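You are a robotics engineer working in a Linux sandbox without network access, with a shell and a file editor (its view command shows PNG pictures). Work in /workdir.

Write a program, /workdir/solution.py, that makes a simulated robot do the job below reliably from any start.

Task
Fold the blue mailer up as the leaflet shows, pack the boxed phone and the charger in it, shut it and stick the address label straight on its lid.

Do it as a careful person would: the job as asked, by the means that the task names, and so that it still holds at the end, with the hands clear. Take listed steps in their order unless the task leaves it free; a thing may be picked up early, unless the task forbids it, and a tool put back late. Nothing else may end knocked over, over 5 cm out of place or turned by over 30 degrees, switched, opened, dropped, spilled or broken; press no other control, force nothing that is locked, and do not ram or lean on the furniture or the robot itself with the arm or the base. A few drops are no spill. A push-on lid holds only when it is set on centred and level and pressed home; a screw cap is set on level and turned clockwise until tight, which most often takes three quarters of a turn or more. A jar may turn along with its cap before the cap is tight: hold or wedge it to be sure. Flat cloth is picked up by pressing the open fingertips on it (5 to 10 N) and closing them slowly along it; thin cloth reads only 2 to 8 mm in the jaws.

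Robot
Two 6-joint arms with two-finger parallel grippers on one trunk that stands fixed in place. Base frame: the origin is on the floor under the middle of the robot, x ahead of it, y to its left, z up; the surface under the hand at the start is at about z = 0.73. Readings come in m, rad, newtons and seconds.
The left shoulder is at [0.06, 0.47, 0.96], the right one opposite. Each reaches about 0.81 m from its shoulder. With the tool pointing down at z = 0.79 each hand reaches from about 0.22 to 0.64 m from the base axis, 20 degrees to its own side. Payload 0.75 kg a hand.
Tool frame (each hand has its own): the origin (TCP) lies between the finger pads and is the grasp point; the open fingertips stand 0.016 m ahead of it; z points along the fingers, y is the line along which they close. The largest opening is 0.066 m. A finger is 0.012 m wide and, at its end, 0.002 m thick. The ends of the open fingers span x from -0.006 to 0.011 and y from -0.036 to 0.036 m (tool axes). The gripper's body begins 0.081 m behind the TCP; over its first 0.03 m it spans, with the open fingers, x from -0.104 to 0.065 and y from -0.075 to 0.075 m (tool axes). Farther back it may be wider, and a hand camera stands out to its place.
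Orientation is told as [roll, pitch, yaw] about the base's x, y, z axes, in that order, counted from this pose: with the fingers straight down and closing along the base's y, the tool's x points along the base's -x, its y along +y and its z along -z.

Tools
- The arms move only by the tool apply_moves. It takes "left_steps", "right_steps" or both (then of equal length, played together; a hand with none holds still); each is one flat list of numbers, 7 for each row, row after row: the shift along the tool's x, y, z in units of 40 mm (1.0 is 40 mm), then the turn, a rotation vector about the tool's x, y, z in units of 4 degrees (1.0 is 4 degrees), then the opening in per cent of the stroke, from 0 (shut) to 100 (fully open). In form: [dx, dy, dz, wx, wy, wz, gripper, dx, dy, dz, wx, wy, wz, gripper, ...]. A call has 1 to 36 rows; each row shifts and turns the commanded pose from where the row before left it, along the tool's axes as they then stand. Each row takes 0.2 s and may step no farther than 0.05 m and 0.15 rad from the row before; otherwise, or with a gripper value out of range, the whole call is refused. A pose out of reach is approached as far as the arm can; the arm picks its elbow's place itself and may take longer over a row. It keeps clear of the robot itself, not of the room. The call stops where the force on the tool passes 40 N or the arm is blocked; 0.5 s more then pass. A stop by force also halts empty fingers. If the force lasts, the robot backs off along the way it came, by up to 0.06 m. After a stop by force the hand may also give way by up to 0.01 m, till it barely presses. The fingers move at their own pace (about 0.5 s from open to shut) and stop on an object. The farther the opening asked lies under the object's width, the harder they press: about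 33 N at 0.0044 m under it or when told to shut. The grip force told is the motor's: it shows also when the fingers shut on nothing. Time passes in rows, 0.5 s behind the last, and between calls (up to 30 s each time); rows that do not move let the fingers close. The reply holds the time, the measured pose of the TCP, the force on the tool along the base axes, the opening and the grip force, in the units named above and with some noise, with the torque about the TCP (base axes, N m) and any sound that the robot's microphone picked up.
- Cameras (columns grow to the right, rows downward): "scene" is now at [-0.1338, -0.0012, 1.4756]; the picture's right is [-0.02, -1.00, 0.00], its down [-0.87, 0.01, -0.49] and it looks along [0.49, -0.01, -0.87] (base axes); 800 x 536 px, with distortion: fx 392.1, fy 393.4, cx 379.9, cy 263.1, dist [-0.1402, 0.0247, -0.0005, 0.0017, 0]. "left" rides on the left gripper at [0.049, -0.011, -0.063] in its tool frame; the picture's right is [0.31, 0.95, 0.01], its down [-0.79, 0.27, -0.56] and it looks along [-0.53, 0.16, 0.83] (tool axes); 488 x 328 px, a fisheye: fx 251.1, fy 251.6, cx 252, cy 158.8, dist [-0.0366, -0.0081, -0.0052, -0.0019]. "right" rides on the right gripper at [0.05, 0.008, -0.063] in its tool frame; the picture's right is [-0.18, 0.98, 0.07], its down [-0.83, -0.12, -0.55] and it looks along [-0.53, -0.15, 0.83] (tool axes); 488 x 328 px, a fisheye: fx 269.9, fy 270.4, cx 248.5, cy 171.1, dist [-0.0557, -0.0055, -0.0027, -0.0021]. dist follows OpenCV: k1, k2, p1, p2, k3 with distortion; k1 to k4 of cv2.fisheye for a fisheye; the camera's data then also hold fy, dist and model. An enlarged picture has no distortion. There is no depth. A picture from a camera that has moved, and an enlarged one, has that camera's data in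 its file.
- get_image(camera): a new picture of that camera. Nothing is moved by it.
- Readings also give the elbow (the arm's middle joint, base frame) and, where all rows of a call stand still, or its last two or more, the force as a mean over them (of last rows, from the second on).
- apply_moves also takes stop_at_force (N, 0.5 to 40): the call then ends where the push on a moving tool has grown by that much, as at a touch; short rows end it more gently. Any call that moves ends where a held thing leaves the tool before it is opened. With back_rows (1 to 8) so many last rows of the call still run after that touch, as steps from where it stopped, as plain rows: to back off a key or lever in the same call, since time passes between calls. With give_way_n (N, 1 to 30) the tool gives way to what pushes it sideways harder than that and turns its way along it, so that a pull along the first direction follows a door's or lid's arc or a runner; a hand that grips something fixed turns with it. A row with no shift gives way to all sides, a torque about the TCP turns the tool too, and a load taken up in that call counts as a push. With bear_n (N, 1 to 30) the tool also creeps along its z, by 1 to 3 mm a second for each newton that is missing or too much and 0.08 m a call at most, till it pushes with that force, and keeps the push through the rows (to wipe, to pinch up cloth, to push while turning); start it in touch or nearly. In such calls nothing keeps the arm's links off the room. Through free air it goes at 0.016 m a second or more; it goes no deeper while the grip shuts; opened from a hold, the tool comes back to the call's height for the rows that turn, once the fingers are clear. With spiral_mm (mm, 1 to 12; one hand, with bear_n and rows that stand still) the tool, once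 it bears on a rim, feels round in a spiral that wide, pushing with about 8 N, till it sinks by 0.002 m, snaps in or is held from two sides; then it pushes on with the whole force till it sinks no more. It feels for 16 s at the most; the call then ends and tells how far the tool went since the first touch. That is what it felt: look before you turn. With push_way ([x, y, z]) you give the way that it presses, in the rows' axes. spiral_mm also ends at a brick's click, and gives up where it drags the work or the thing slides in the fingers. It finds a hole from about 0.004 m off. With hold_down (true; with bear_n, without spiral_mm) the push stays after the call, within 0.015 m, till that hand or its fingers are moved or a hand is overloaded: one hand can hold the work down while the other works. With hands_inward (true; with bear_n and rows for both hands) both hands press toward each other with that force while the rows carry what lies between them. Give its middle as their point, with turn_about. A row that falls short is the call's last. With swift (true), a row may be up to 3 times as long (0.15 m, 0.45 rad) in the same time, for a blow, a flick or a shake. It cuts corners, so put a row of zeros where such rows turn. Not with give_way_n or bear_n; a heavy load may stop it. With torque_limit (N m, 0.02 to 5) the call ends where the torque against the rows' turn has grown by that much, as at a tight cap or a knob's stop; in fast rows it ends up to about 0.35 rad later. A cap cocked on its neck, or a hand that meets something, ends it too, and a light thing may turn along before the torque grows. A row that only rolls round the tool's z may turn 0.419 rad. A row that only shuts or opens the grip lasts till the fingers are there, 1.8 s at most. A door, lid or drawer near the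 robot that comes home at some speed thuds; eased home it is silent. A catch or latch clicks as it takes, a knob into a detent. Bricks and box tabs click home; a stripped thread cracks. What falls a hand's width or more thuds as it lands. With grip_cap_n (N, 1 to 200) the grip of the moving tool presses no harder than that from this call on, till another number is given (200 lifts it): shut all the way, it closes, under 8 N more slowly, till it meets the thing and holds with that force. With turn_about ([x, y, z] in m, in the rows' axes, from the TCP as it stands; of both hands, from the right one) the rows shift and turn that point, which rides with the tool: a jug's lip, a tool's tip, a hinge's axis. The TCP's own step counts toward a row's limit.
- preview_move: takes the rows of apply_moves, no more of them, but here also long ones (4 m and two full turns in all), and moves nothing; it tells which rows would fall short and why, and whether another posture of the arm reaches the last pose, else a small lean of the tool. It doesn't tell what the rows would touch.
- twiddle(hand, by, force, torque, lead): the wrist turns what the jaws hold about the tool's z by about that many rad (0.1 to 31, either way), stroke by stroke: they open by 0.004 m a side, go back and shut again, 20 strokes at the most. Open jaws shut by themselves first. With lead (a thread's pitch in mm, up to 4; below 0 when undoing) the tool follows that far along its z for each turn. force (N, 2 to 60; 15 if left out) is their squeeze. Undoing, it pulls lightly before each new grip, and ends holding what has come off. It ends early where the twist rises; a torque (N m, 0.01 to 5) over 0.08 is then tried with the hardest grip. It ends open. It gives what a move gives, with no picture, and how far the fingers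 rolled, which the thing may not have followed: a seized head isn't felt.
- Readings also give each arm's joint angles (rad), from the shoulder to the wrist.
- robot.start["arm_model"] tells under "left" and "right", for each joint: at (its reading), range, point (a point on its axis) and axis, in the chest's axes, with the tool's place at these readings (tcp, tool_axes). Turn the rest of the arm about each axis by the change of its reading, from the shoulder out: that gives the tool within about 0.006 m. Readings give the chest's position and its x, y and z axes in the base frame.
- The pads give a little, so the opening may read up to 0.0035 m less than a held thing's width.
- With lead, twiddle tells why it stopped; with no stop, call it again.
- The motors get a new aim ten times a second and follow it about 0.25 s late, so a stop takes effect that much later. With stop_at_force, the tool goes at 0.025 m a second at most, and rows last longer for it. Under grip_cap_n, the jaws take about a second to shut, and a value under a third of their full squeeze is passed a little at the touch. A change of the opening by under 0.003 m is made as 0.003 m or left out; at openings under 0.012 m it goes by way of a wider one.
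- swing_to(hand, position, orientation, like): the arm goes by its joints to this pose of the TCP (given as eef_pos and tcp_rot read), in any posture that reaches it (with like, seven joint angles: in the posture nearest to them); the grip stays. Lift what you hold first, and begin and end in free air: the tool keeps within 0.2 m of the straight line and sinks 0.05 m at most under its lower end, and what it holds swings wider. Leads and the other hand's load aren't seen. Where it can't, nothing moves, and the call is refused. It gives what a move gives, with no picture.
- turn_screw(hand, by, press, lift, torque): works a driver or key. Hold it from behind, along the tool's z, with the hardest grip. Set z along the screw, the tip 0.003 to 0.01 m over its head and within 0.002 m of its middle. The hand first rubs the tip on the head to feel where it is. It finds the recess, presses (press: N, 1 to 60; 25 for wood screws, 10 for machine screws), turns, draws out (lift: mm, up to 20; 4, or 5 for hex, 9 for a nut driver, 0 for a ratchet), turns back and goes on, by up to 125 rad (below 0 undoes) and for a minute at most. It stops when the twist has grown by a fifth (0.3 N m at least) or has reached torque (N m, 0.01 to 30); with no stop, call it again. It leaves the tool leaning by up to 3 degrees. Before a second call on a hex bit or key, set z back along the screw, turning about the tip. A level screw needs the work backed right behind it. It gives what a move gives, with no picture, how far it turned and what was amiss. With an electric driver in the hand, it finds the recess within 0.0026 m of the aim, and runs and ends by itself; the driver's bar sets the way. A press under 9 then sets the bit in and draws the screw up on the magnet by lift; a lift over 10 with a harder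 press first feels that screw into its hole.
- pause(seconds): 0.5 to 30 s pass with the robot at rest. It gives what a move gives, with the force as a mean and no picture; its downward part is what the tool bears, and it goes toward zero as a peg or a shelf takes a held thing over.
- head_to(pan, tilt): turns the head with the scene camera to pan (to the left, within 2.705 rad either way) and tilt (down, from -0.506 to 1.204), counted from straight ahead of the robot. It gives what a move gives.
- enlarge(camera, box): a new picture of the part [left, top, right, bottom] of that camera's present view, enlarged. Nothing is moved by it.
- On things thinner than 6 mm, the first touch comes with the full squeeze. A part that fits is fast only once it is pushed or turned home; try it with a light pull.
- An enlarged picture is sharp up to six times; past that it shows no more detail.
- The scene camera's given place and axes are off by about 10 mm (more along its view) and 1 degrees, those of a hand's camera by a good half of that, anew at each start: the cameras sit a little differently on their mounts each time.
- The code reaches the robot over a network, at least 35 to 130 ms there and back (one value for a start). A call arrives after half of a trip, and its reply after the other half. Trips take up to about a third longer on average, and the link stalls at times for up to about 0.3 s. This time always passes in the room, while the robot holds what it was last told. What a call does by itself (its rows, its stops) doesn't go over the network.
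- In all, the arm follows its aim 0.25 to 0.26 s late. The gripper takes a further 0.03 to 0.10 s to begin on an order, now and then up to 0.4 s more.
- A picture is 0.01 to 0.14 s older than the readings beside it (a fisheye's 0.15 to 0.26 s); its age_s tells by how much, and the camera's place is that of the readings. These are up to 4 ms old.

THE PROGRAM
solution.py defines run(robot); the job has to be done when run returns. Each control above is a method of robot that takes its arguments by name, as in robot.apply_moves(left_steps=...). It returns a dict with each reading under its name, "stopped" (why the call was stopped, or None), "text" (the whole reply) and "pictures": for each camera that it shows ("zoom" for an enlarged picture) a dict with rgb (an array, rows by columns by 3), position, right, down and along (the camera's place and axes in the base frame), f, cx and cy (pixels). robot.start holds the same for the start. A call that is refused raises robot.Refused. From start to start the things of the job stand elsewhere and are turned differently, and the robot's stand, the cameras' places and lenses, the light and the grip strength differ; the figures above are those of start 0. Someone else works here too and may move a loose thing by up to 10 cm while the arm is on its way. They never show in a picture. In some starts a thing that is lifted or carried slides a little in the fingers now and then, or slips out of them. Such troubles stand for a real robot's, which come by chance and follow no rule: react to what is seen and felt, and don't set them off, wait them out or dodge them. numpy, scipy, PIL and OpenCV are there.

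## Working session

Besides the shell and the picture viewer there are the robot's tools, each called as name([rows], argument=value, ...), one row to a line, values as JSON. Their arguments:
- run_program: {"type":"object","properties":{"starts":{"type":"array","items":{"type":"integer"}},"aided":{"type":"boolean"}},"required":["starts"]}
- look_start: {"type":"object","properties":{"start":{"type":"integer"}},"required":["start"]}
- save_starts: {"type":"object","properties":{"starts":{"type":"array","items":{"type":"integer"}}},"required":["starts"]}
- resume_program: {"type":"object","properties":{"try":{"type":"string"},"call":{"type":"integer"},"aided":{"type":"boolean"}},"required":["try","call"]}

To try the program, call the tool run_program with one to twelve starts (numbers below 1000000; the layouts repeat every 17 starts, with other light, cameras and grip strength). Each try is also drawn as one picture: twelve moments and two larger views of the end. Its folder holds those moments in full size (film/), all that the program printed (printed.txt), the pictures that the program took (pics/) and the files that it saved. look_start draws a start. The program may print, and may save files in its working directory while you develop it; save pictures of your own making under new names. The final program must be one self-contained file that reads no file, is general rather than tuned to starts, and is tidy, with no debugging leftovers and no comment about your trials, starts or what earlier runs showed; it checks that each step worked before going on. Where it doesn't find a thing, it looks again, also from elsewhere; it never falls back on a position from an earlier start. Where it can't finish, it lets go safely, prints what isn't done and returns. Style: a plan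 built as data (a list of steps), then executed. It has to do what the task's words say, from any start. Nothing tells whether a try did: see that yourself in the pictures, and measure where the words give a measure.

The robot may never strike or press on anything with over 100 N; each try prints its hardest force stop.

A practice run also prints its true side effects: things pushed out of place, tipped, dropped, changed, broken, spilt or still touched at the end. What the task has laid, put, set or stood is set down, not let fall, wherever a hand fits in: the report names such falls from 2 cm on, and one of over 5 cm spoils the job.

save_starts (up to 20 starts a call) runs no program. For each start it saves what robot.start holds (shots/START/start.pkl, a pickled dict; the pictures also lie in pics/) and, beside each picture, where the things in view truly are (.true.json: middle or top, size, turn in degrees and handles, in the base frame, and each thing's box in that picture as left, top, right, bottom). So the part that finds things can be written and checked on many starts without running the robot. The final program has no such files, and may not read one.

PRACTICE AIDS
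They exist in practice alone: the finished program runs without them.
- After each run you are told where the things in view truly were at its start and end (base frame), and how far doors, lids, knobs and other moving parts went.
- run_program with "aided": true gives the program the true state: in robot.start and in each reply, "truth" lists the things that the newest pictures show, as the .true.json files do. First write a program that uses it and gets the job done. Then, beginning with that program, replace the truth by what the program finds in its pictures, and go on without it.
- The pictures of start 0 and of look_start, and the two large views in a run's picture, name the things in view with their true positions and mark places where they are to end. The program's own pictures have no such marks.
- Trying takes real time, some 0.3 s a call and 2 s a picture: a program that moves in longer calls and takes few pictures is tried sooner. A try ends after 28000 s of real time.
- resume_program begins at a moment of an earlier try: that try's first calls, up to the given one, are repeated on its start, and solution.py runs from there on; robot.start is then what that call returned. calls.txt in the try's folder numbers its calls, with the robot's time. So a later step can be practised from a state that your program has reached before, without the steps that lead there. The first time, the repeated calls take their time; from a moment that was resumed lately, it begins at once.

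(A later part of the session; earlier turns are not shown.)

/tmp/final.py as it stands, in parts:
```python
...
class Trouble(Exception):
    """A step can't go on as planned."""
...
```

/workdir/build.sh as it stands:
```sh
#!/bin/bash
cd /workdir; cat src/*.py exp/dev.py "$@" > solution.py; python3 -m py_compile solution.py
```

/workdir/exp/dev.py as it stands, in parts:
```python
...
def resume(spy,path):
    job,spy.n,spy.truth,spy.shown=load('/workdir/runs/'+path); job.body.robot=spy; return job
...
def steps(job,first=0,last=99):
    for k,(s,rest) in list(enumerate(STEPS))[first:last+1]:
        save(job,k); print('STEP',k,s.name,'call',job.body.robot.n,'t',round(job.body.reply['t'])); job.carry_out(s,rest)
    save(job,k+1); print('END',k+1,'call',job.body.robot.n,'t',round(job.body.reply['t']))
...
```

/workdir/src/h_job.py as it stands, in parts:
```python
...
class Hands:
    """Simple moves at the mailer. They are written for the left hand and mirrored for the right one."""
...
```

```bash
cd /workdir && awk '/^def main/{p=1} p' runs/092_start109/solution.py; head -5 runs/092_start109/out.txt | cut -c1-150; grep "roll_side\|^[a-zA-Z]\|STOP\|TEXT" runs/092_start109/out.txt | cut -c1-130 | head -30
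```

```text
def main(robot):
    job=resume(robot,'090_start109/ck_12.pkl'); n=[0]; g=Hands.gripped
    def gripped(self,hand,what,*a):
        if what=='rolled wall' and n[0]==0: n[0]=1; raise Trouble('test')
        return g(self,hand,what,*a)
    Hands.gripped=gripped
    steps(job,12,12)
STEP 12 roll and lock the right side wall call 255 t 722
#256 roll_side R[-17 -183 35] e[3 0 0] F[-2 -3 2] g0.0 | ro41
#258 roll_side R[-8 -79 26] e[0 2 6] F[-1 4 2] g18.3 | F84 rfe89 rbe89 ro89 rt90 ri74
#259 roll_side R[-7 -86 17] e[0 4 6] F[-2 0 7] g25.4 | rt92 ri71
#260 roll_side R[-6 -86 18] e[1 4 6] F[-1 -1 0] g17.7 | rt78 ri89
STEP 12 roll and lock the right side wall call 255 t 722
#256 roll_side R[-17 -183 35] e[3 0 0] F[-2 -3 2] g0.0 | ro41
#258 roll_side R[-8 -79 26] e[0 2 6] F[-1 4 2] g18.3 | F84 rfe89 rbe89 ro89 rt90 ri74
#259 roll_side R[-7 -86 17] e[0 4 6] F[-2 0 7] g25.4 | rt92 ri71
#260 roll_side R[-6 -86 18] e[1 4 6] F[-1 -1 0] g17.7 | rt78 ri89
#261 roll_side R[-5 -91 17] e[2 -1 5] F[1 5 1] g9.3 | rt71 ri110 box(369 65 729 y-7 t0)
roll and lock the right side wall: test
#282 roll_side R[-12 -130 33] e[2 -1 1] F[-2 -3 3] g62.0 |
   STOP 283 stopped in row 20 (right hand): the held thing left the tool; the commanded pose is now the measured one
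#283 roll_side R[-8 -82 20] e[1 0 -1] F[2 4 2] g14.9 | rbe89 ro89 rt73 ri99
#284 roll_side R[-8 -90 8] e[-1 0 -3] F[0 0 4] g24.5 | rt76 ri95
#285 roll_side R[-8 -91 7] e[-1 -1 -5] F[0 -1 -3] g8.4 | rt69 ri111
   TEXT 286 heard: click
#286 roll_side R[-8 -92 5] e[-1 -2 -11] F[7 12 10] g8.4 | F86 rt81 ri100
#287 roll_side R[-9 -92 4] e[-1 -2 -12] F[5 13 11] g8.4 | lfe89 rt83 ri97
#290 roll_side R[-9 -91 61] e[1 -3 -6] F[-1 -2 1] g3.1 |
#293 roll_side R[-9 -90 77] e[1 -2 -3] F[0 -1 -3] g3.1 |
END 13 call 296 t 829
```

```bash
cd /workdir && ls && wc -l src/*.py && diff -r old/src_095 src | head -250; cat exp/r.py
```

```text
__pycache__
brief.sh
build.sh
cal2.py
col1.py
col2.py
col3.py
col4.py
dry.py
dryall.sh
ed
exp
fit1.py
fit2.py
fit3.py
fit4.py
fit5.py
fit6.py
fit7.py
fit8.py
geo0.py
geo1.py
last.sh
leaf.py
lib.py
log.sh
mkout.py
mont.py
old
opt.py
pics
runs
shots
show.sh
solution.py
src
start0
sub.py
t1.py
t2.py
t3.py
t4.py
t5.py
t6.py
t7.py
tab.py
th1.py
top.py
tr.sh
tr1.py
tr2.py
tr3.py
tr4.py
tr5.py
tr6.py
tr7.py
vis.py
   206 src/a_base.py
   202 src/b_arms.py
    82 src/c_cam.py
   156 src/d_blank.py
    80 src/e_panels.py
   180 src/f_track.py
    96 src/g_things.py
   721 src/h_job.py
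   197 src/i_look.py
   251 src/j_plan.py
  2171 total
diff -r old/src_095/h_job.py src/h_job.py
44a45,47
>     def clicked(self, since):
>         return self.body.clicks > since
> 
251a255,258
>     # Astride the ridge of a half rolled wall: the hand's lean outward, its height, its opening and its push.
>     RIDGE_HAND = ((50, 58, 15, 0), (50, 52, 15, 0), (50, 49, 15, 20), (35, 46, 15, 20), (35, 46, 15, 0),
>                   (35, 46, 24, 0), (25, 35, 24, 0), (12, 20, 20, 0))
> 
434a442,445
>         def wedging(out, z, opening, force):
>             back = np.interp(out, [12, 30, 50], [-9, 1, 3])
>             return self.at(hand, (-8 - z / 8, 95, z), tilted(back, out, 180), opening, 1, (0, -5, -force))
> 
446a458,459
>         if self.angles["back"] > 91.5:
>             raise Trouble("the back wall leans into the side wall's way")
449c462,465
<         raising = pushing if roll < 60 else straddling  # A wall that has come undone stays half rolled.
---
>         if roll < 60:
>             raising, folding = pushing, map(rolling, span(roll + 25, 175, 13))
>         else:  # A wall that has come undone stays half rolled; a finger on its ridge bends the top crease farther.
>             raising, folding = straddling, [wedging(*row) for row in self.RIDGE_HAND]
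452c468
<         self.go(hand, *map(raising, span(outer, 85, 12)), *map(rolling, span(roll + 25, 175, 13)), step=6)
---
>         self.go(hand, *map(raising, span(outer, 85, 12)), *folding, step=6)
454c470,472
<         clicks = self.body.clicks
---
>         clicks, z = self.body.clicks, 12 - min(0, 1000 * self.miss(hand)[2])
>         if z > 13:  # The fingers need room to creep down as they press.
>             self.go(hand, self.on_side(hand, z, 24), step=3)
456c474
<             self.go(hand, self.on_side(hand, 12, roll=roll), step=3, rest=4)
---
>             self.go(hand, self.on_side(hand, z, roll=roll), step=3, rest=4)
460,462c478,480
<         for _ in range(3):
<             caught = self.body.clicks > clicks
<             self.go(hand, *[self.on_side(hand, 16, 0, 20, roll) for roll in (-10, -10, -10, 0)], step=3)
---
>         for _ in range(5):
>             caught = self.clicked(clicks)
>             self.go(hand, *[self.on_side(hand, z + 4, 0, 20, roll) for roll in (-10, -10, -10, 0)], step=3)
468a487,488
>         if not self.clicked(clicks):
>             raise Trouble("the tab hasn't clicked home")
diff -r old/src_095/j_plan.py src/j_plan.py
38a39,41
>     def clicked(self, since):
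>         return True
> 
def main(robot):
    job=resume(robot,'104_start123/ck_r1.pkl')
    steps(job,12,12)
```

```bash
cd /workdir && cat > exp/r.py <<'EOF'
def main(robot):
    job=resume(robot,'090_start109/ck_12.pkl'); n=[0]; g=Hands.gripped
    def gripped(self,hand,what,*a):
        if what=='rolled wall' and n[0]==0: n[0]=1; raise Trouble('test')
        return g(self,hand,what,*a)
    Hands.gripped=gripped
    steps(job,12,12)
EOF
./build.sh exp/truth.py exp/r.py; sed -n 1,520p src/h_job.py
```

```text
# The job

MIRROR = np.diag([1.0, -1.0, 1.0, 1.0])
LID_TOP = 60.5
NEAREST = 0.285


class Hands:
    """Simple moves at the mailer. They are written for the left hand and mirrored for the right one."""

    def __init__(self, body):
        self.body = body
        self.box = None
        self.angles = {name: 0.0 for name in PANELS}
        self.things = {}
        self.grips = {}
        self.spins = {hand: 150 for hand in HANDS}

    def at(self, hand, tip, axes, opening=0, finger=0, force=(0, 0, 0), on=np.eye(4), frame=None):
        """An aim for one fingertip (finger is 1 or -1), or for the middle between the two."""
        frame = self.box if frame is None else frame
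        point = mm(2, finger * opening / 2, 16)
        T, force = on @ pose(axes, mm(*tip) - axes @ point), np.array(force, float)
        if hand == "right":
            T, point, force = MIRROR @ T @ MIRROR, point * [1, -1, 1], force * [1, -1, 1]
        return Aim(frame @ T, frame[:3, :3] @ force, point, opening / 1000)

    def play(self, paths, step=30, **options):
        self.body.move(paths, step=step / 1000, **options)

    def go(self, hand, *aims, **options):
        self.play({hand: aims}, **options)

    def wait(self, seconds):
        self.body.call("pause", seconds=seconds)

    def gripped(self, hand, what, low=1, high=4):
        width = 1000 * self.body.reply[hand + "_grip_width"]
        if not low <= width <= high:
            raise Trouble(f"the {hand} hand has no hold on the {what}")
        return width

    def clicked(self, since):
        return self.body.clicks > since

    def miss(self, hand):
        goal = self.body.arms[hand].goal
        return apply(self.body.where(hand), goal.at) - apply(goal.T, goal.at)

    def let_go(self, hand, way=(0, 0, 60)):
        T = self.body.arms[hand].goal.T
        self.go(hand, Aim(T), Aim(pose(p=self.box[:3, :3] @ (mm(*way) * [1, SIDE[hand], 1])) @ T), step=20)

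    def release(self, hand, opening=20, up=0):
        """Unload the hand, open it and draw it back along its fingers."""
        T = self.body.arms[hand].goal.T
        self.grips.pop(hand, None)
        self.go(hand, Aim(T), Aim(T, opening=opening / 1000), rest=2, step=5, grip_cap_n=200)
        self.go(hand, Aim(pose(p=mm(0, 0, up)) @ T @ pose(p=mm(0, 0, -70))), step=20)

    def rest_aim(self, hand):
        return self.at(hand, (-20, 215, 135), lean(80, 15, np.clip(self.spins[hand], 35, 225)), 20)

    def park(self, **spins):
        """Bring the named hands to rest beside the mailer, then give them these spins."""
        for hand in spins.keys() & self.grips.keys():
            self.release(hand)
        paths = {hand: [self.rest_aim(hand)] for hand in spins}
        self.spins.update(spins)
        paths = {hand: path + [self.rest_aim(hand)] for hand, path in paths.items()
                 if not np.allclose(self.rest_aim(hand).T, self.body.arms[hand].goal.T, atol=0.03)}
        if paths:
            self.play(paths)
        for arm in self.body.arms.values():
            arm.adrift |= any(np.linalg.norm(self.miss(hand)) > 0.0045 for hand in spins)
        for hand in spins:
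            if self.body.arms[hand].adrift:
                self.body.swing(hand, self.rest_aim(hand).T)

    def park_free_hands(self):
        self.park(**{hand: self.spins[hand] for hand in HANDS if hand not in self.grips})

    def bear(self, hand, *aims):
        """Go through ever deeper aims till the hand presses as hard as they ask."""
        for aim in aims:
            self.go(hand, aim, step=4)
            if self.body.reply[hand + "_force"][2] > 2 - aim.force[2]:
                break

    def hold_down(self, hand, x, y, axes, force=20):
        def tips(z, force=0):
            return self.at(hand, (x, y, z), axes, force=(0, 0, -force))

        self.go(hand, tips(75), tips(9))
        self.bear(hand, *[tips(z, force) for z in (5.5, 4, 2)])

    def hold_front(self, hand):
        def jaws(z, opening, force=0):
            return self.at(hand, (-52, 45 + 0.33 * z, z), lean(90, 18, 270), opening, force=(0, 0, -force))

        self.park(**{hand: 240})
        self.go(hand, jaws(85, 40), jaws(22, 26), step=20)
        self.go(hand, jaws(22, 8), jaws(22, 0), jaws(22, 0), jaws(22, 0), jaws(22, 0, 14), step=5)
        self.grips[hand] = "front"
        self.gripped(hand, "front wall")

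    def on_side(self, hand, z, opening=0, force=0, roll=0):
        return self.at(hand, (-5 - 0.16 * z, 90, z), tilted(-12.5, roll, 180), opening, force=(0, 0, -force))

    def hold_side(self, hand):
        """Hold the mailer by its finished side wall, else by the two ears."""
        if self.grips.get(hand) == "side":
            return
        if self.angles[hand + " inner"] > 170:
            self.park(**{hand: 180})
            self.go(hand, self.on_side(hand, 85, 30), self.on_side(hand, 20, 26), step=20)
            self.go(hand, *[self.on_side(hand, 20)] * 4, self.on_side(hand, 20, 0, 10))
            self.gripped(hand, "side wall", 6, 11)
        else:
            self.clamp_ears(hand)
        self.grips[hand] = "side"

    def on_ears(self, hand, z, opening, force=0):
        return self.at(hand, (11 - 0.1 * z, 89.5, z), tilted(-26, 0, 0), opening, force=(0, 0, -force))

    def clamp_ears(self, hand):
        """Stand on the floor astride the ears, and shut on them while the other hand keeps the back wall upright."""
        other, lid = OTHER[hand], self.angles["lid"]
        self.park(left=0, right=0)
        self.go(hand, self.on_ears(hand, 85, 40), self.on_ears(hand, 10, 40), step=20)
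        self.go(hand, self.on_ears(hand, 4, 40, 12), step=4)
        self.pinch_wing(other, 35)
        way = span(self.angles["back"], 88, 12)
        self.go(other, *[self.on_wing(other, -lid / 4.5, back, lid + 2, 35) for back in way], step=8)
        self.angles.update(back=88)
        self.go(hand, *[self.on_ears(hand, 8, opening) for opening in (40, 20, 8, 8, 8)],
                self.on_ears(hand, 4, 8, 12), step=4)
        self.go(hand, self.on_ears(hand, 4, 0, 12), rest=3)
        self.gripped(hand, "ears")

    def on_wing(self, hand, wing, back, lid, rise=0):
        return self.at(hand, (176, 110, 1.5), turn(EZ, -rise) @ lean(90, 90, 0),
                       on=panel_pose("left wing", {"left wing": wing, "back": back, "lid": lid}))

    def pinch_wing(self, hand, rise=0):
        """Take the lid's wing from the side; near the table the hand comes from above to keep its rail clear."""
        back, lid, wing = self.angles["back"], self.angles["lid"], self.angles[hand + " wing"]
        slope = np.interp(back + lid, [15, 36, 60, 75], [40, 25, 10, 0])
        place = spot("left wing", {"back": back, "lid": lid, "left wing": wing}, (176, 108, 1.5))[0]
        axes = panel_pose("left wing", {"back": back, "lid": lid, "left wing": slope})[:3, :3]
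        axes = axes @ turn(EZ, -rise) @ lean(90, 90, 0)
        self.go(hand, self.at(hand, (90, 200, 125), lean(65, 25, 15), 44),
                self.at(hand, place - 55 * axes[:, 2], axes, 44))
        self.go(hand, self.at(hand, place, axes, 44), step=15)
        self.go(hand, self.on_wing(hand, slope, back, lid, rise), rest=3, step=3)
        self.grips[hand] = "wing"
        self.gripped(hand, "wing")

    def on_flap(self, hand, lid, flap, opening=0, off=0, force=0):
        return self.at(hand, (242.5 + 0.14 * off, 57 + off, 1.5), turn(EZ, -8) @ lean(90, 90, 0), opening,
                       force=(0, 0, -force), on=panel_pose("flap", {"back": 90, "lid": lid, "flap": flap}))

    def hold_flap(self, hand):
        if self.grips.get(hand) == "flap":
            return
        now = self.angles["lid"], self.angles["flap"]
        opening = 18 if self.angles[hand + " wing"] > 45 else 36
        self.park(**{hand: 240 - 0.8 * now[1]})
        self.go(hand, self.at(hand, (30, 185, 180), lean(75, 50, self.spins[hand]), opening),
                self.on_flap(hand, *now, opening, 55), self.on_flap(hand, *now, opening), step=20)
        self.go(hand, self.on_flap(hand, *now), rest=3)
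        self.grips[hand] = "flap"
        self.gripped(hand, "tuck flap")

    def bend(self, hand, lid, flap, force=0):
        """With the tuck flap in the hand, bring the lid and the flap to these angles."""
        now = np.array([self.angles["lid"], self.angles["flap"]])
        way = np.linspace(now, (lid, flap), 2 + int(np.abs(now - (lid, flap)).max() / 20))
        self.angles.update(lid=lid, flap=flap)
        self.go(hand, *[self.on_flap(hand, *angles, force=force) for angles in way[1:]], step=12)

    def carry(self, hands, goal, pull=0):
        """Take the mailer, as these hands hold it, along the table."""
        paths = {}
        for hand in hands:
            aim = self.body.arms[hand].goal
            T = goal @ inv(self.box) @ aim.T
            force = aim.force + pull * unit(T[:3, 3] - aim.T[:3, 3])
            paths[hand] = [Aim(aim.T, force, aim.at), Aim(T, force, aim.at), Aim(T, aim.force, aim.at)]
        self.play(paths, step=8)
        self.box = goal

    def drag(self, goal):
        """Move the blank by pressing on its two flat sides; a hand that is short of reach leans outward."""
        def tips(hand, out, z, force=0, frame=None):
            x, back = (40, 12) if self.angles["back"] < 15 else (20, 0)
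            return self.at(hand, (x, 123, z), tilted(back, out, 90), force=(0, 0, -force), frame=frame)

        def room(hand, out):
            return min(8, *joint_room(hand, [tips(hand, out, z, 0, T).T for T in (self.box, goal) for z in (0, 80)]))

        leans = [(hand, max((6, 14, 22, 30), key=lambda out: room(hand, out))) for hand in HANDS]
        self.park(left=90, right=90)
        self.play({hand: [tips(hand, out, 80), tips(hand, out, 9)] for hand, out in leans})
        self.play({hand: [tips(hand, out, 3), tips(hand, out, 2, 10)] for hand, out in leans}, step=4)
        self.carry(HANDS, goal, 7.5)
        self.play({hand: [tips(hand, out, 3), tips(hand, out, 80)] for hand, out in leans}, step=20)

    def shove(self, goal):
        """Move the mailer between both hands, by the outside of its side walls."""
        def tips(hand, back, y, z, force=0, frame=None):
            return self.at(hand, (0, y, z), tilted(back, 44, 90), 50, force=(0, -force, 0), frame=frame)

        def room(hand, back):
            poses = [tips(hand, back, 120, z, 0, T).T for T in (self.box, goal) for z in (28, 90)]
            return min(8, *joint_room(hand, poses))

        def both(*places):
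            return {hand: [tips(hand, back, *place) for place in places] for hand, back in leans}

        leans = [(hand, max((0, 10, 20), key=lambda back: room(hand, back))) for hand in HANDS]
        self.park(left=90, right=90)
        self.play(both((140, 90), (122, 28)), step=20)
        self.play(both((99, 28), (99, 28, 5)), step=5)
        self.carry(HANDS, goal)
        self.play(both((99, 28), (122, 28), (140, 90)), step=10)

    def move_mailer(self, goal):
        if self.angles["flap"] > 45:
            self.shove(goal)
        elif self.angles["right inner"] > 170:
            self.park(left=self.spins["left"])
            self.hold_side("right")
            self.carry(["right"], goal)
        elif self.angles["front"] > 70:
            self.park(right=self.spins["right"])
            self.hold_front("left")
            self.carry(["left"], goal)
            self.release("left", 24)
        else:
            self.drag(goal)


class Folder(Hands):
    """The folds. Card springs back by about half, so each one is bent well past square and held there."""

    # For each angle of an ear: the hand's lean backward and outward, its spin and its opening.
    EAR_HAND = {"back": np.array([(0, -2, 26, 265, 62), (20, -4, 26, 262, 57), (40, -5, 24, 255, 50),
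                                  (60, -7, 20, 250, 38), (80, -14, 13, 246, 22), (100, -17, 8, 240, 8),
                                  (120, -21, 3, 238, 0), (140, -25, 2, 236, 0), (160, -29, 2, 238, 0)]),
                "front": np.array([(0, -3, 12, 240, 0), (90, -11, 10, 240, 0), (160, -3, 12, 240, 0)])}

    # Astride the ridge of a half rolled wall: the hand's lean outward, its height, its opening and its push.
    RIDGE_HAND = ((50, 58, 15, 0), (50, 52, 15, 0), (50, 49, 15, 20), (35, 46, 15, 20), (35, 46, 15, 0),
                  (35, 46, 24, 0), (25, 35, 24, 0), (12, 20, 20, 0))

    def prise_wing(self):
        """Pin the lid beside the wing's crease with one finger, and tip the wing's edge up with the other."""
        def jaws(angle, z, force=0, width=66, opening=None):
            aim = self.at("left", (166, 70.8, z), turn(EX, angle) @ lean(180, 30, 0), width, 1, (0, 0, -force))
            aim.opening = (width if opening is None else opening) / 1000
            return aim

        self.park(left=0, right=240)
        self.go("left", self.at("left", (120, 140, 100), lean(180, 15, 0), 20))
        self.go("left", jaws(-3, 70), jaws(-3, 11), grip={"left": STROKE})
        self.go("left", jaws(-3, 5), jaws(-3, 4, 14), step=4)
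        self.go("left", *[jaws(angle, 3, 15, 57, 54) for angle in (-3, -3, -3, *span(-3, 1, 0.3))],
                grip={"left": 0.054}, grip_cap_n=9)
        self.go("left", *[jaws(angle, 3, 15, 58, 0) for angle in (1, 25)], grip={"left": 0}, step=5, grip_cap_n=13)
        width = self.gripped("left", "card's edge", 42, 64)
        self.go("left", jaws(7, 3, 6, width, 0), step=5)  # A leaning fingertip would jam in the crease.
        self.go("left", jaws(7, 3), jaws(7, 4), jaws(4, 8), jaws(0, 20), grip={"left": STROKE}, step=6, grip_cap_n=200)
        self.go("left", jaws(0, 70))

    def raise_back(self):
        """Scoop up the lifted wing and swing the lid and the back wall up by it."""
        def scoop(y, z, opening=36):
            return self.at("left", (176, y, z), lean(90, 45, 0), opening, -1)

        self.park(left=0, right=240)
        self.hold_down("right", -10, 55, lean(90, 15, 250))
        if self.angles["back"] > 12:
            self.pinch_wing("left")
        else:
            self.go("left", scoop(150, 60), scoop(142, 9))
            self.go("left", scoop(136, 3), scoop(120, 3), step=8)
            self.go("left", scoop(104, 16, 30), self.on_wing("left", 40, 0, 0), step=6, rest=3)
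            self.gripped("left", "wing")
        self.swing_back(75, 6)
        self.let_go("right", (-20, 30, 60))
        self.park(right=240)
        self.swing_back(116, 6)
        self.wait(4)
        self.swing_back(58, 0)
        self.release("left", 40)

    def swing_back(self, back, lid):
        way = span(self.angles["back"], back, 15)[1:]
        wings = np.interp(way, [15, 30, 45, 75, 90, 142], [40, 35, 20, 0, 0, -18])
        self.angles.update({"back": back, "left wing": wings[-1]})
        self.go("left", *[self.on_wing("left", wing, angle, lid) for wing, angle in zip(wings, way)], step=12)

    def crease_front(self):
        """Hold the front wall down and tip the mailer over it by the wing."""
        def tipped(angle):
            R = turn(EY, -angle)
            T = self.box @ pose(R, crease - R @ crease) @ inv(self.box)
            return Aim(T @ self.on_wing("left", max(0, 15 - angle / 2), back - angle / 4, lid).T)

        crease, back, lid = PANELS["front"][1], self.angles["back"], self.angles["lid"]
        self.park(left=0, right=240)
        self.hold_down("right", -74, 25, lean(90, 22, 255))
        self.pinch_wing("left")
        self.go("left", *map(tipped, (15, 30, 44)), step=12, rest=15)
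        self.go("left", *map(tipped, (30, 14)), step=12)
        self.let_go("right", (0, 30, 70))
        self.go("left", tipped(0), step=12)
        self.release("left", 40)

    def fold_front(self):
        def finger(angle, push=1):
            axes = turn(EY, -3) @ lean(90, np.interp(angle, [30, 100], [10, 25]), 270)
            place, normal = spot("front", {"front": angle}, (-110 if angle < 90 and push else -95, 42, 0))
            force = 8 * normal
            if angle < 90 and push:
                place, force = place - 15 * EZ, 6 * normal + [3 * normal[2], 0, -2 * normal[0] * normal[2]]
            return self.at("left", place, axes, np.interp(angle, [35, 95], [66, 30]) if push else 30, 1, push * force)

        start = self.angles["front"]
        x, y, z = spot("front", self.angles, (-110, 42, 0))[0]
        upright = turn(EY, -3) @ lean(90, 10, 270)
        self.park(left=240, right=240)
        self.hold_down("right", 35, 12, lean(90, 30, 270))
        self.go("left", self.at("left", (x - 6, y, z + 50), upright, 66, 1),
                self.at("left", (x - 6, y, z + 12), upright, 66, 1))
        self.go("left", self.at("left", (x - 5, y, max(3, z - 15)), upright, 66, 1), step=10)
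        self.angles["front"] = 140
        self.go("left", *map(finger, span(max(20, start), 144, 14)), step=6)
        self.wait(14)
        self.angles["front"] = 85
        self.go("left", *[finger(angle, 0) for angle in (125, 105, 85, 75)], step=10)
        self.let_go("left", (0, 30, 60))
        self.let_go("right", (0, 35, 70))

    def fold_back(self):
        self.park(left=0, right=240)
        self.hold_down("right", -22, 55, lean(90, 15, 250))
        self.pinch_wing("left")
        self.swing_back(83, 6)
        self.let_go("right", (-10, 30, 80))
        self.park(right=240)
        self.swing_back(146, 8)
        self.wait(18)
        self.swing_back(86, 2)
        self.release("left", 40, 25)

    def fold_ear(self, hand, wall, peak):
        def finger(angle, force=3, off=0, up=0):
            *attitude, opening = (np.interp(angle, table[:, 0], column) for column in table.T[1:])
            axes = tilted(*attitude)
            outer = np.sign(axes[0, 1])
            place, normal = touching(ear, {wall: self.angles[wall], ear: angle},
                                     (88 if wall == "back" else -88, np.interp(angle, [20, 60], [127, 124])),
                                     axes, [outer] if opening > 1 else [-1, 1])
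            return self.at(hand, place - off * normal - up * axes[:, 2], axes, opening, outer, force * normal)

        ear, table, start = f"left {wall} ear", self.EAR_HAND[wall], self.angles[f"{hand} {wall} ear"]
        self.go(hand, finger(start, 0, 10, 50), finger(start, 0, 10), step=20)
        self.go(hand, *map(finger, span(start + 15, peak, 20)), step=8)
        self.wait(5)
        self.angles[f"{hand} {wall} ear"] = 90
        self.go(hand, finger(145, 0), finger(120, 0), finger(98, 0), finger(98, 0, 8, 45), step=12)
        self.park(**{hand: 240})

    def fold_back_ear(self, hand):
        """The other hand stands on the floor, and its rail props the lid."""
        def prop(z, force=0, axes=tilted(-13, 10, 262)):
            return self.at(other, (-3 - 0.1 * z, 48 + 0.28 * z, z), axes, force=(0, 0, -force))

        other = OTHER[hand]
        self.park(left=240, right=240)
        self.go(other, self.at(other, (-30, 100, 100), tilted(-13, 10, 262)), prop(80), prop(9), step=20)
        self.go(other, prop(3), prop(2, 20), step=4)
        self.angles["back"] = 63
        self.go(other, prop(2, 20, tilted(9, 16, 280)), step=6)
        self.fold_ear(hand, "back", 170)
        self.go(other, prop(2, 20), prop(3), prop(80), step=15)

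    def fold_front_ear(self, hand):
        self.park(**{hand: 240})
        self.hold_front(OTHER[hand])
        self.angles["front"] = 90
        self.fold_ear(hand, "front", 164)
        self.release(OTHER[hand])

    def crease_side(self, hand):
        """Hold the outer wall down and tip the mailer over it."""
        def tipped(angle, force):
            R = turn(EX, -SIDE[hand] * angle)
            T = self.box @ pose(R, crease - R @ crease) @ inv(self.box) @ hold.T
            return Aim(T, (0, 0, -force), apply(inv(T) @ self.box, crease))

        other, crease = OTHER[hand], mm(0, 93.4 * SIDE[hand], 0)
        self.hold_side(other)
        hold = self.body.arms[other].goal
        self.park(**{hand: 180})
        self.hold_down(hand, -20, 145, tilted(-4, 14, 180), 14)
        self.go(other, tipped(0, 0), tipped(17, 4), tipped(34, 4), step=12, rest=20)
        self.go(other, tipped(17, 0), tipped(6, 0), step=12)
        self.let_go(hand, (0, 20, 70))
        self.go(other, tipped(0, 0), hold, step=12)

    def raise_side(self, hand):
        """Scoop up the side's lifted edge with the lower of the open fingers."""
        def scoop(angle, reach, up=0):
            place = spot("left outer", {"left outer": angle}, (-20, 215.1 - reach, 0))[0]
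            return self.at(hand, place + up * EZ, lean(86, np.interp(angle, [10, 60], [42, 28]), 180), 66, 1)

        self.hold_side(OTHER[hand])
        self.park(**{hand: 180})
        self.go(hand, scoop(0, -10, 70), scoop(0, -8, 14))
        self.go(hand, scoop(0, -3, 7), scoop(4, 12), step=5)
        self.angles[hand + " outer"] = 40
        self.go(hand, *[scoop(angle, 16) for angle in span(15, 88, 15)], step=10, rest=8)
        self.go(hand, scoop(65, 16), scoop(48, 14), scoop(34, 10), scoop(32, -14), scoop(32, -14, 45), step=12)

    def roll_side(self, hand):
        """Push the outer wall upright, roll the inner wall over the ears and work its tab into the slot."""
        def pushing(outer, force=2, off=0, up=0):
            axes = lean(86, np.interp(outer + roll, [50, 85], [42, 22]), 180)
            place, _ = touching("left inner", {"left outer": outer, "left inner": roll}, (-20, 171), axes)
            return self.at(hand, place + off * EY - up * axes[:, 2], axes, 0, -1, (0, -force, 0))

        def straddling(outer, force=2, off=0, up=0):
            axes = lean(86, np.interp(outer, [50, 85], [45, 26]), 180)
            place, normal = spot("left outer", {"left outer": outer}, (-14, 140, -off / 2))
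            return self.at(hand, place - up * axes[:, 2], axes, np.interp(outer, [50, 85], [64, 48]), 1, force * normal)

        def wedging(out, z, opening, force):
            back = np.interp(out, [12, 30, 50], [-9, 1, 3])
            return self.at(hand, (-8 - z / 8, 95, z), tilted(back, out, 180), opening, 1, (0, -5, -force))

        def rolling(angle):
            place, normal = spot("left inner", {"left outer": 90, "left inner": angle},
                                 (angle / 15 - 20, np.interp(angle, [25, 50, 100, 150], [177, 181, 183, 199]), 0))
            back, out = (np.interp(angle, [30, 65, 90, 130], keys) for keys in ([1, 1, -2, -12], [22, 22, 18, 0]))
            reach = (np.interp(angle, [30, 75, 95], [112, 103, 96]) - place[1]) / np.cos(np.radians(out))
            return self.at(hand, place + np.interp(angle, [20, 90], [2, 0]) * EY, tilted(back, out, 180), reach, -1,
                           4 * normal - [0, 2, 2 * (angle > 100)])

        def on_top(z, force=0):
            return self.at(hand, (-10, 88.5, z), tilted(-8, 5, 210), 2, force=(0, 0, -force))

        self.hold_side(OTHER[hand])
        if self.angles["back"] > 91.5:
            raise Trouble("the back wall leans into the side wall's way")
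        self.park(**{hand: 180})
        outer, roll = self.angles[hand + " outer"], self.angles[hand + " inner"]
        if roll < 60:
            raising, folding = pushing, map(rolling, span(roll + 25, 175, 13))
        else:  # A wall that has come undone stays half rolled; a finger on its ridge bends the top crease farther.
            raising, folding = straddling, [wedging(*row) for row in self.RIDGE_HAND]
        self.go(hand, raising(outer, 0, 16, 70), raising(outer, 0, 14), step=20)
        self.angles.update({hand + " outer": 90, hand + " inner": 180})
        self.go(hand, *map(raising, span(outer, 85, 12)), *folding, step=6)
        self.go(hand, self.on_side(hand, 20, 24), self.on_side(hand, 11, 24, 3), step=3)
        clicks, z = self.body.clicks, 12 - min(0, 1000 * self.miss(hand)[2])
        if z > 13:  # The fingers need room to creep down as they press.
            self.go(hand, self.on_side(hand, z, 24), step=3)
        for roll in (0, 6, 9):  # Where the tab drags on the floor, leaning outward lifts the inner wall.
            self.go(hand, self.on_side(hand, z, roll=roll), step=3, rest=4)
            if self.body.reply[hand + "_grip_width"] < 0.012:
                break
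        self.gripped(hand, "rolled wall", 6, 13)
        for _ in range(5):
            caught = self.clicked(clicks)
            self.go(hand, *[self.on_side(hand, z + 4, 0, 20, roll) for roll in (-10, -10, -10, 0)], step=3)
            if caught:
                break
        self.release(hand, 24)
        self.go(hand, on_top(80), on_top(67), step=6)
        self.bear(hand, *[on_top(z, 16) for z in (64, 62.5, 61)])
        self.go(hand, on_top(64), on_top(80), step=6)
        if not self.clicked(clicks):
            raise Trouble("the tab hasn't clicked home")

    def open_lid_wide(self):
        """Bend the lid back, out of the way of the side walls and of the things that go in."""
        self.clamp_ears("right")
        self.go("right", self.on_ears("right", 4, 0, 19))
        way = span(self.angles["lid"], -70, 15)[1:]
        self.angles.update(back=80, lid=-35)
        self.go("left", *[self.on_wing("left", -lid / 4.5, 88, lid, 35) for lid in way], step=12)
        self.wait(4)
        self.go("left", *[self.on_wing("left", -lid / 4.5, 88, lid, 35) for lid in (-52, -35)], step=12)
        self.release("left", 40)
        self.release("right")

    def fold_flap(self):
        self.park(right=180)
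        self.hold_flap("left")
        self.bend("left", 0, self.angles["flap"], 6)
        self.bend("left", 0, 126, 6)
        self.wait(8)
        self.bend("left", 0, 75, 6)

    def fold_wing(self, hand):
        def finger(angle, force=3, off=0, out=0):
            axes = lean(np.interp(angle, [0, 60, 150], [75, 90, 108]), 72, 180)
            place, normal = touching("left wing", {"back": 90, "left wing": angle}, (165, 122), axes)
            return self.at(hand, place - off * normal - out * axes[:, 2], axes, force=force * normal)

        start = self.angles[hand + " wing"]
        self.hold_flap(OTHER[hand])
        if hand in self.grips:
            self.release(hand)
        else:
```

resume_program(try="090_start109", call=255, aided=true)

```text
start 109: the program ran to its end; ended at 835 s after 42 calls; force stops 0; side effects: post box is still touched; post box left back ear is still touched; post box left side is still touched; picture: runs/110_start109/film.png
truly, at the start (base frame, m): blue mailer middle [0.326, -0.028, 0.729], turned -94.0 degrees; boxed phone middle [0.386, 0.406, 0.736], turned -134.0 degrees; blue mailer inside top [0.33, -0.028, 0.73], turned -94.0 degrees; charger middle [0.543, 0.123, 0.736], turned 65.0 degrees; address label middle [0.442, -0.308, 0.803], turned -83.0 degrees; blue mailer left inner wall middle [0.338, 0.16, 0.729], turned to -0.0 degrees (shut 90.0, open 0.0); blue mailer left wall top middle [0.336, 0.128, 0.729], turned to -0.0 degrees (shut 90.0, open 0.0); blue mailer left back ear middle [0.413, 0.08, 0.729], turned to 0.0 degrees (shut 90.0, open 0.0); blue mailer left outer wall middle [0.334, 0.095, 0.729], turned to -0.0 degrees (shut 90.0, open 0.0); blue mailer right outer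 wall middle [0.319, -0.15, 0.729], turned to -0.0 degrees (shut 90.0, open 0.0); blue mailer right back ear middle [0.399, -0.145, 0.729], turned to 0.0 degrees (shut 90.0, open 0.0); blue mailer right wall top middle [0.317, -0.183, 0.729], turned to -0.0 degrees (shut 90.0, open 0.0); blue mailer right front ear middle [0.24, -0.135, 0.729], turned to -0.0 degrees (shut 90.0, open 0.0); blue mailer left lid wing middle [0.493, 0.066, 0.729], turned to 0.0 degrees (shut 90.0, open 0.0); blue mailer back wall middle [0.407, -0.033, 0.729], turned to -0.0 degrees (shut 90.0, open 0.0); blue mailer right inner wall middle [0.315, -0.215, 0.729], turned to -0.0 degrees (shut 90.0, open 0.0)
truly, at the end (base frame, m): blue mailer middle [0.37, 0.068, 0.729], turned -97.0 degrees; boxed phone middle [0.386, 0.406, 0.736], turned -134.0 degrees; blue mailer inside top [0.374, 0.067, 0.73], turned -97.0 degrees; charger middle [0.546, 0.279, 0.736], turned 65.0 degrees; address label middle [0.442, -0.308, 0.803], turned -83.0 degrees; blue mailer left front ear middle [0.353, 0.161, 0.758], turned to 89.9 degrees (shut 90.0, open 0.0); blue mailer left back ear middle [0.413, 0.153, 0.759], turned to 88.3 degrees (shut 90.0, open 0.0); blue mailer left outer wall middle [0.386, 0.19, 0.729], turned to 0.0 degrees (shut 90.0, open 0.0); blue mailer left wall top middle [0.391, 0.222, 0.729], turned to 0.2 degrees (shut 90.0, open 0.0); blue mailer left inner wall middle [0.395, 0.254, 0.729], turned to -0.0 degrees (shut 90.0, open 0.0); blue mailer front wall middle [0.318, 0.074, 0.758], turned to 88.4 degrees (shut 90.0, open 0.0); blue mailer back wall middle [0.424, 0.061, 0.758], turned to 85.4 degrees (shut 90.0, open 0.0); blue mailer left lid wing middle [0.468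, 0.159, 0.828], turned to 2.2 degrees (shut 90.0, open 0.0); blue mailer lid middle [0.456, 0.056, 0.828], turned to -32.0 degrees (shut 90.0, open 0.0); blue mailer right wall top middle [0.359, -0.022, 0.788], turned to 82.3 degrees (shut 90.0, open 0.0); blue mailer right lid wing middle [0.44, -0.046, 0.83], turned to 7.7 degrees (shut 90.0, open 0.0)
truly, parts that move: blue mailer left inner wall turns from 90 (shut) to 0 (open) degrees: -0 at the start, -0 to -0 on the way, -0 at the end; blue mailer left wall top turns from 90 (shut) to 0 (open) degrees: -0 at the start, -0 to 0.3 on the way, 0.2 at the end; blue mailer left back ear turns from 90 (shut) to 0 (open) degrees: 0 at the start, -6.7 to 163.9 on the way, 88.3 at the end; blue mailer left outer wall turns from 90 (shut) to 0 (open) degrees: -0 at the start, -0 to 1.4 on the way, 0 at the end; blue mailer right outer wall turns from 90 (shut) to 0 (open) degrees: -0 at the start, -0 to 91.6 on the way, 89.5 at the end; blue mailer right back ear turns from 90 (shut) to 0 (open) degrees: 0 at the start, -1.2 to 168.6 on the way, 89.5 at the end; blue mailer right wall top turns from 90 (shut) to 0 (open) degrees: -0 at the start, -0 to 91.7 on the way, 82.3 at the end; blue mailer right front ear turns from 90 (shut) to 0 (open) degrees: -0 at the start, -12.1 to 161.5 on the way, 89.4 at the end
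```

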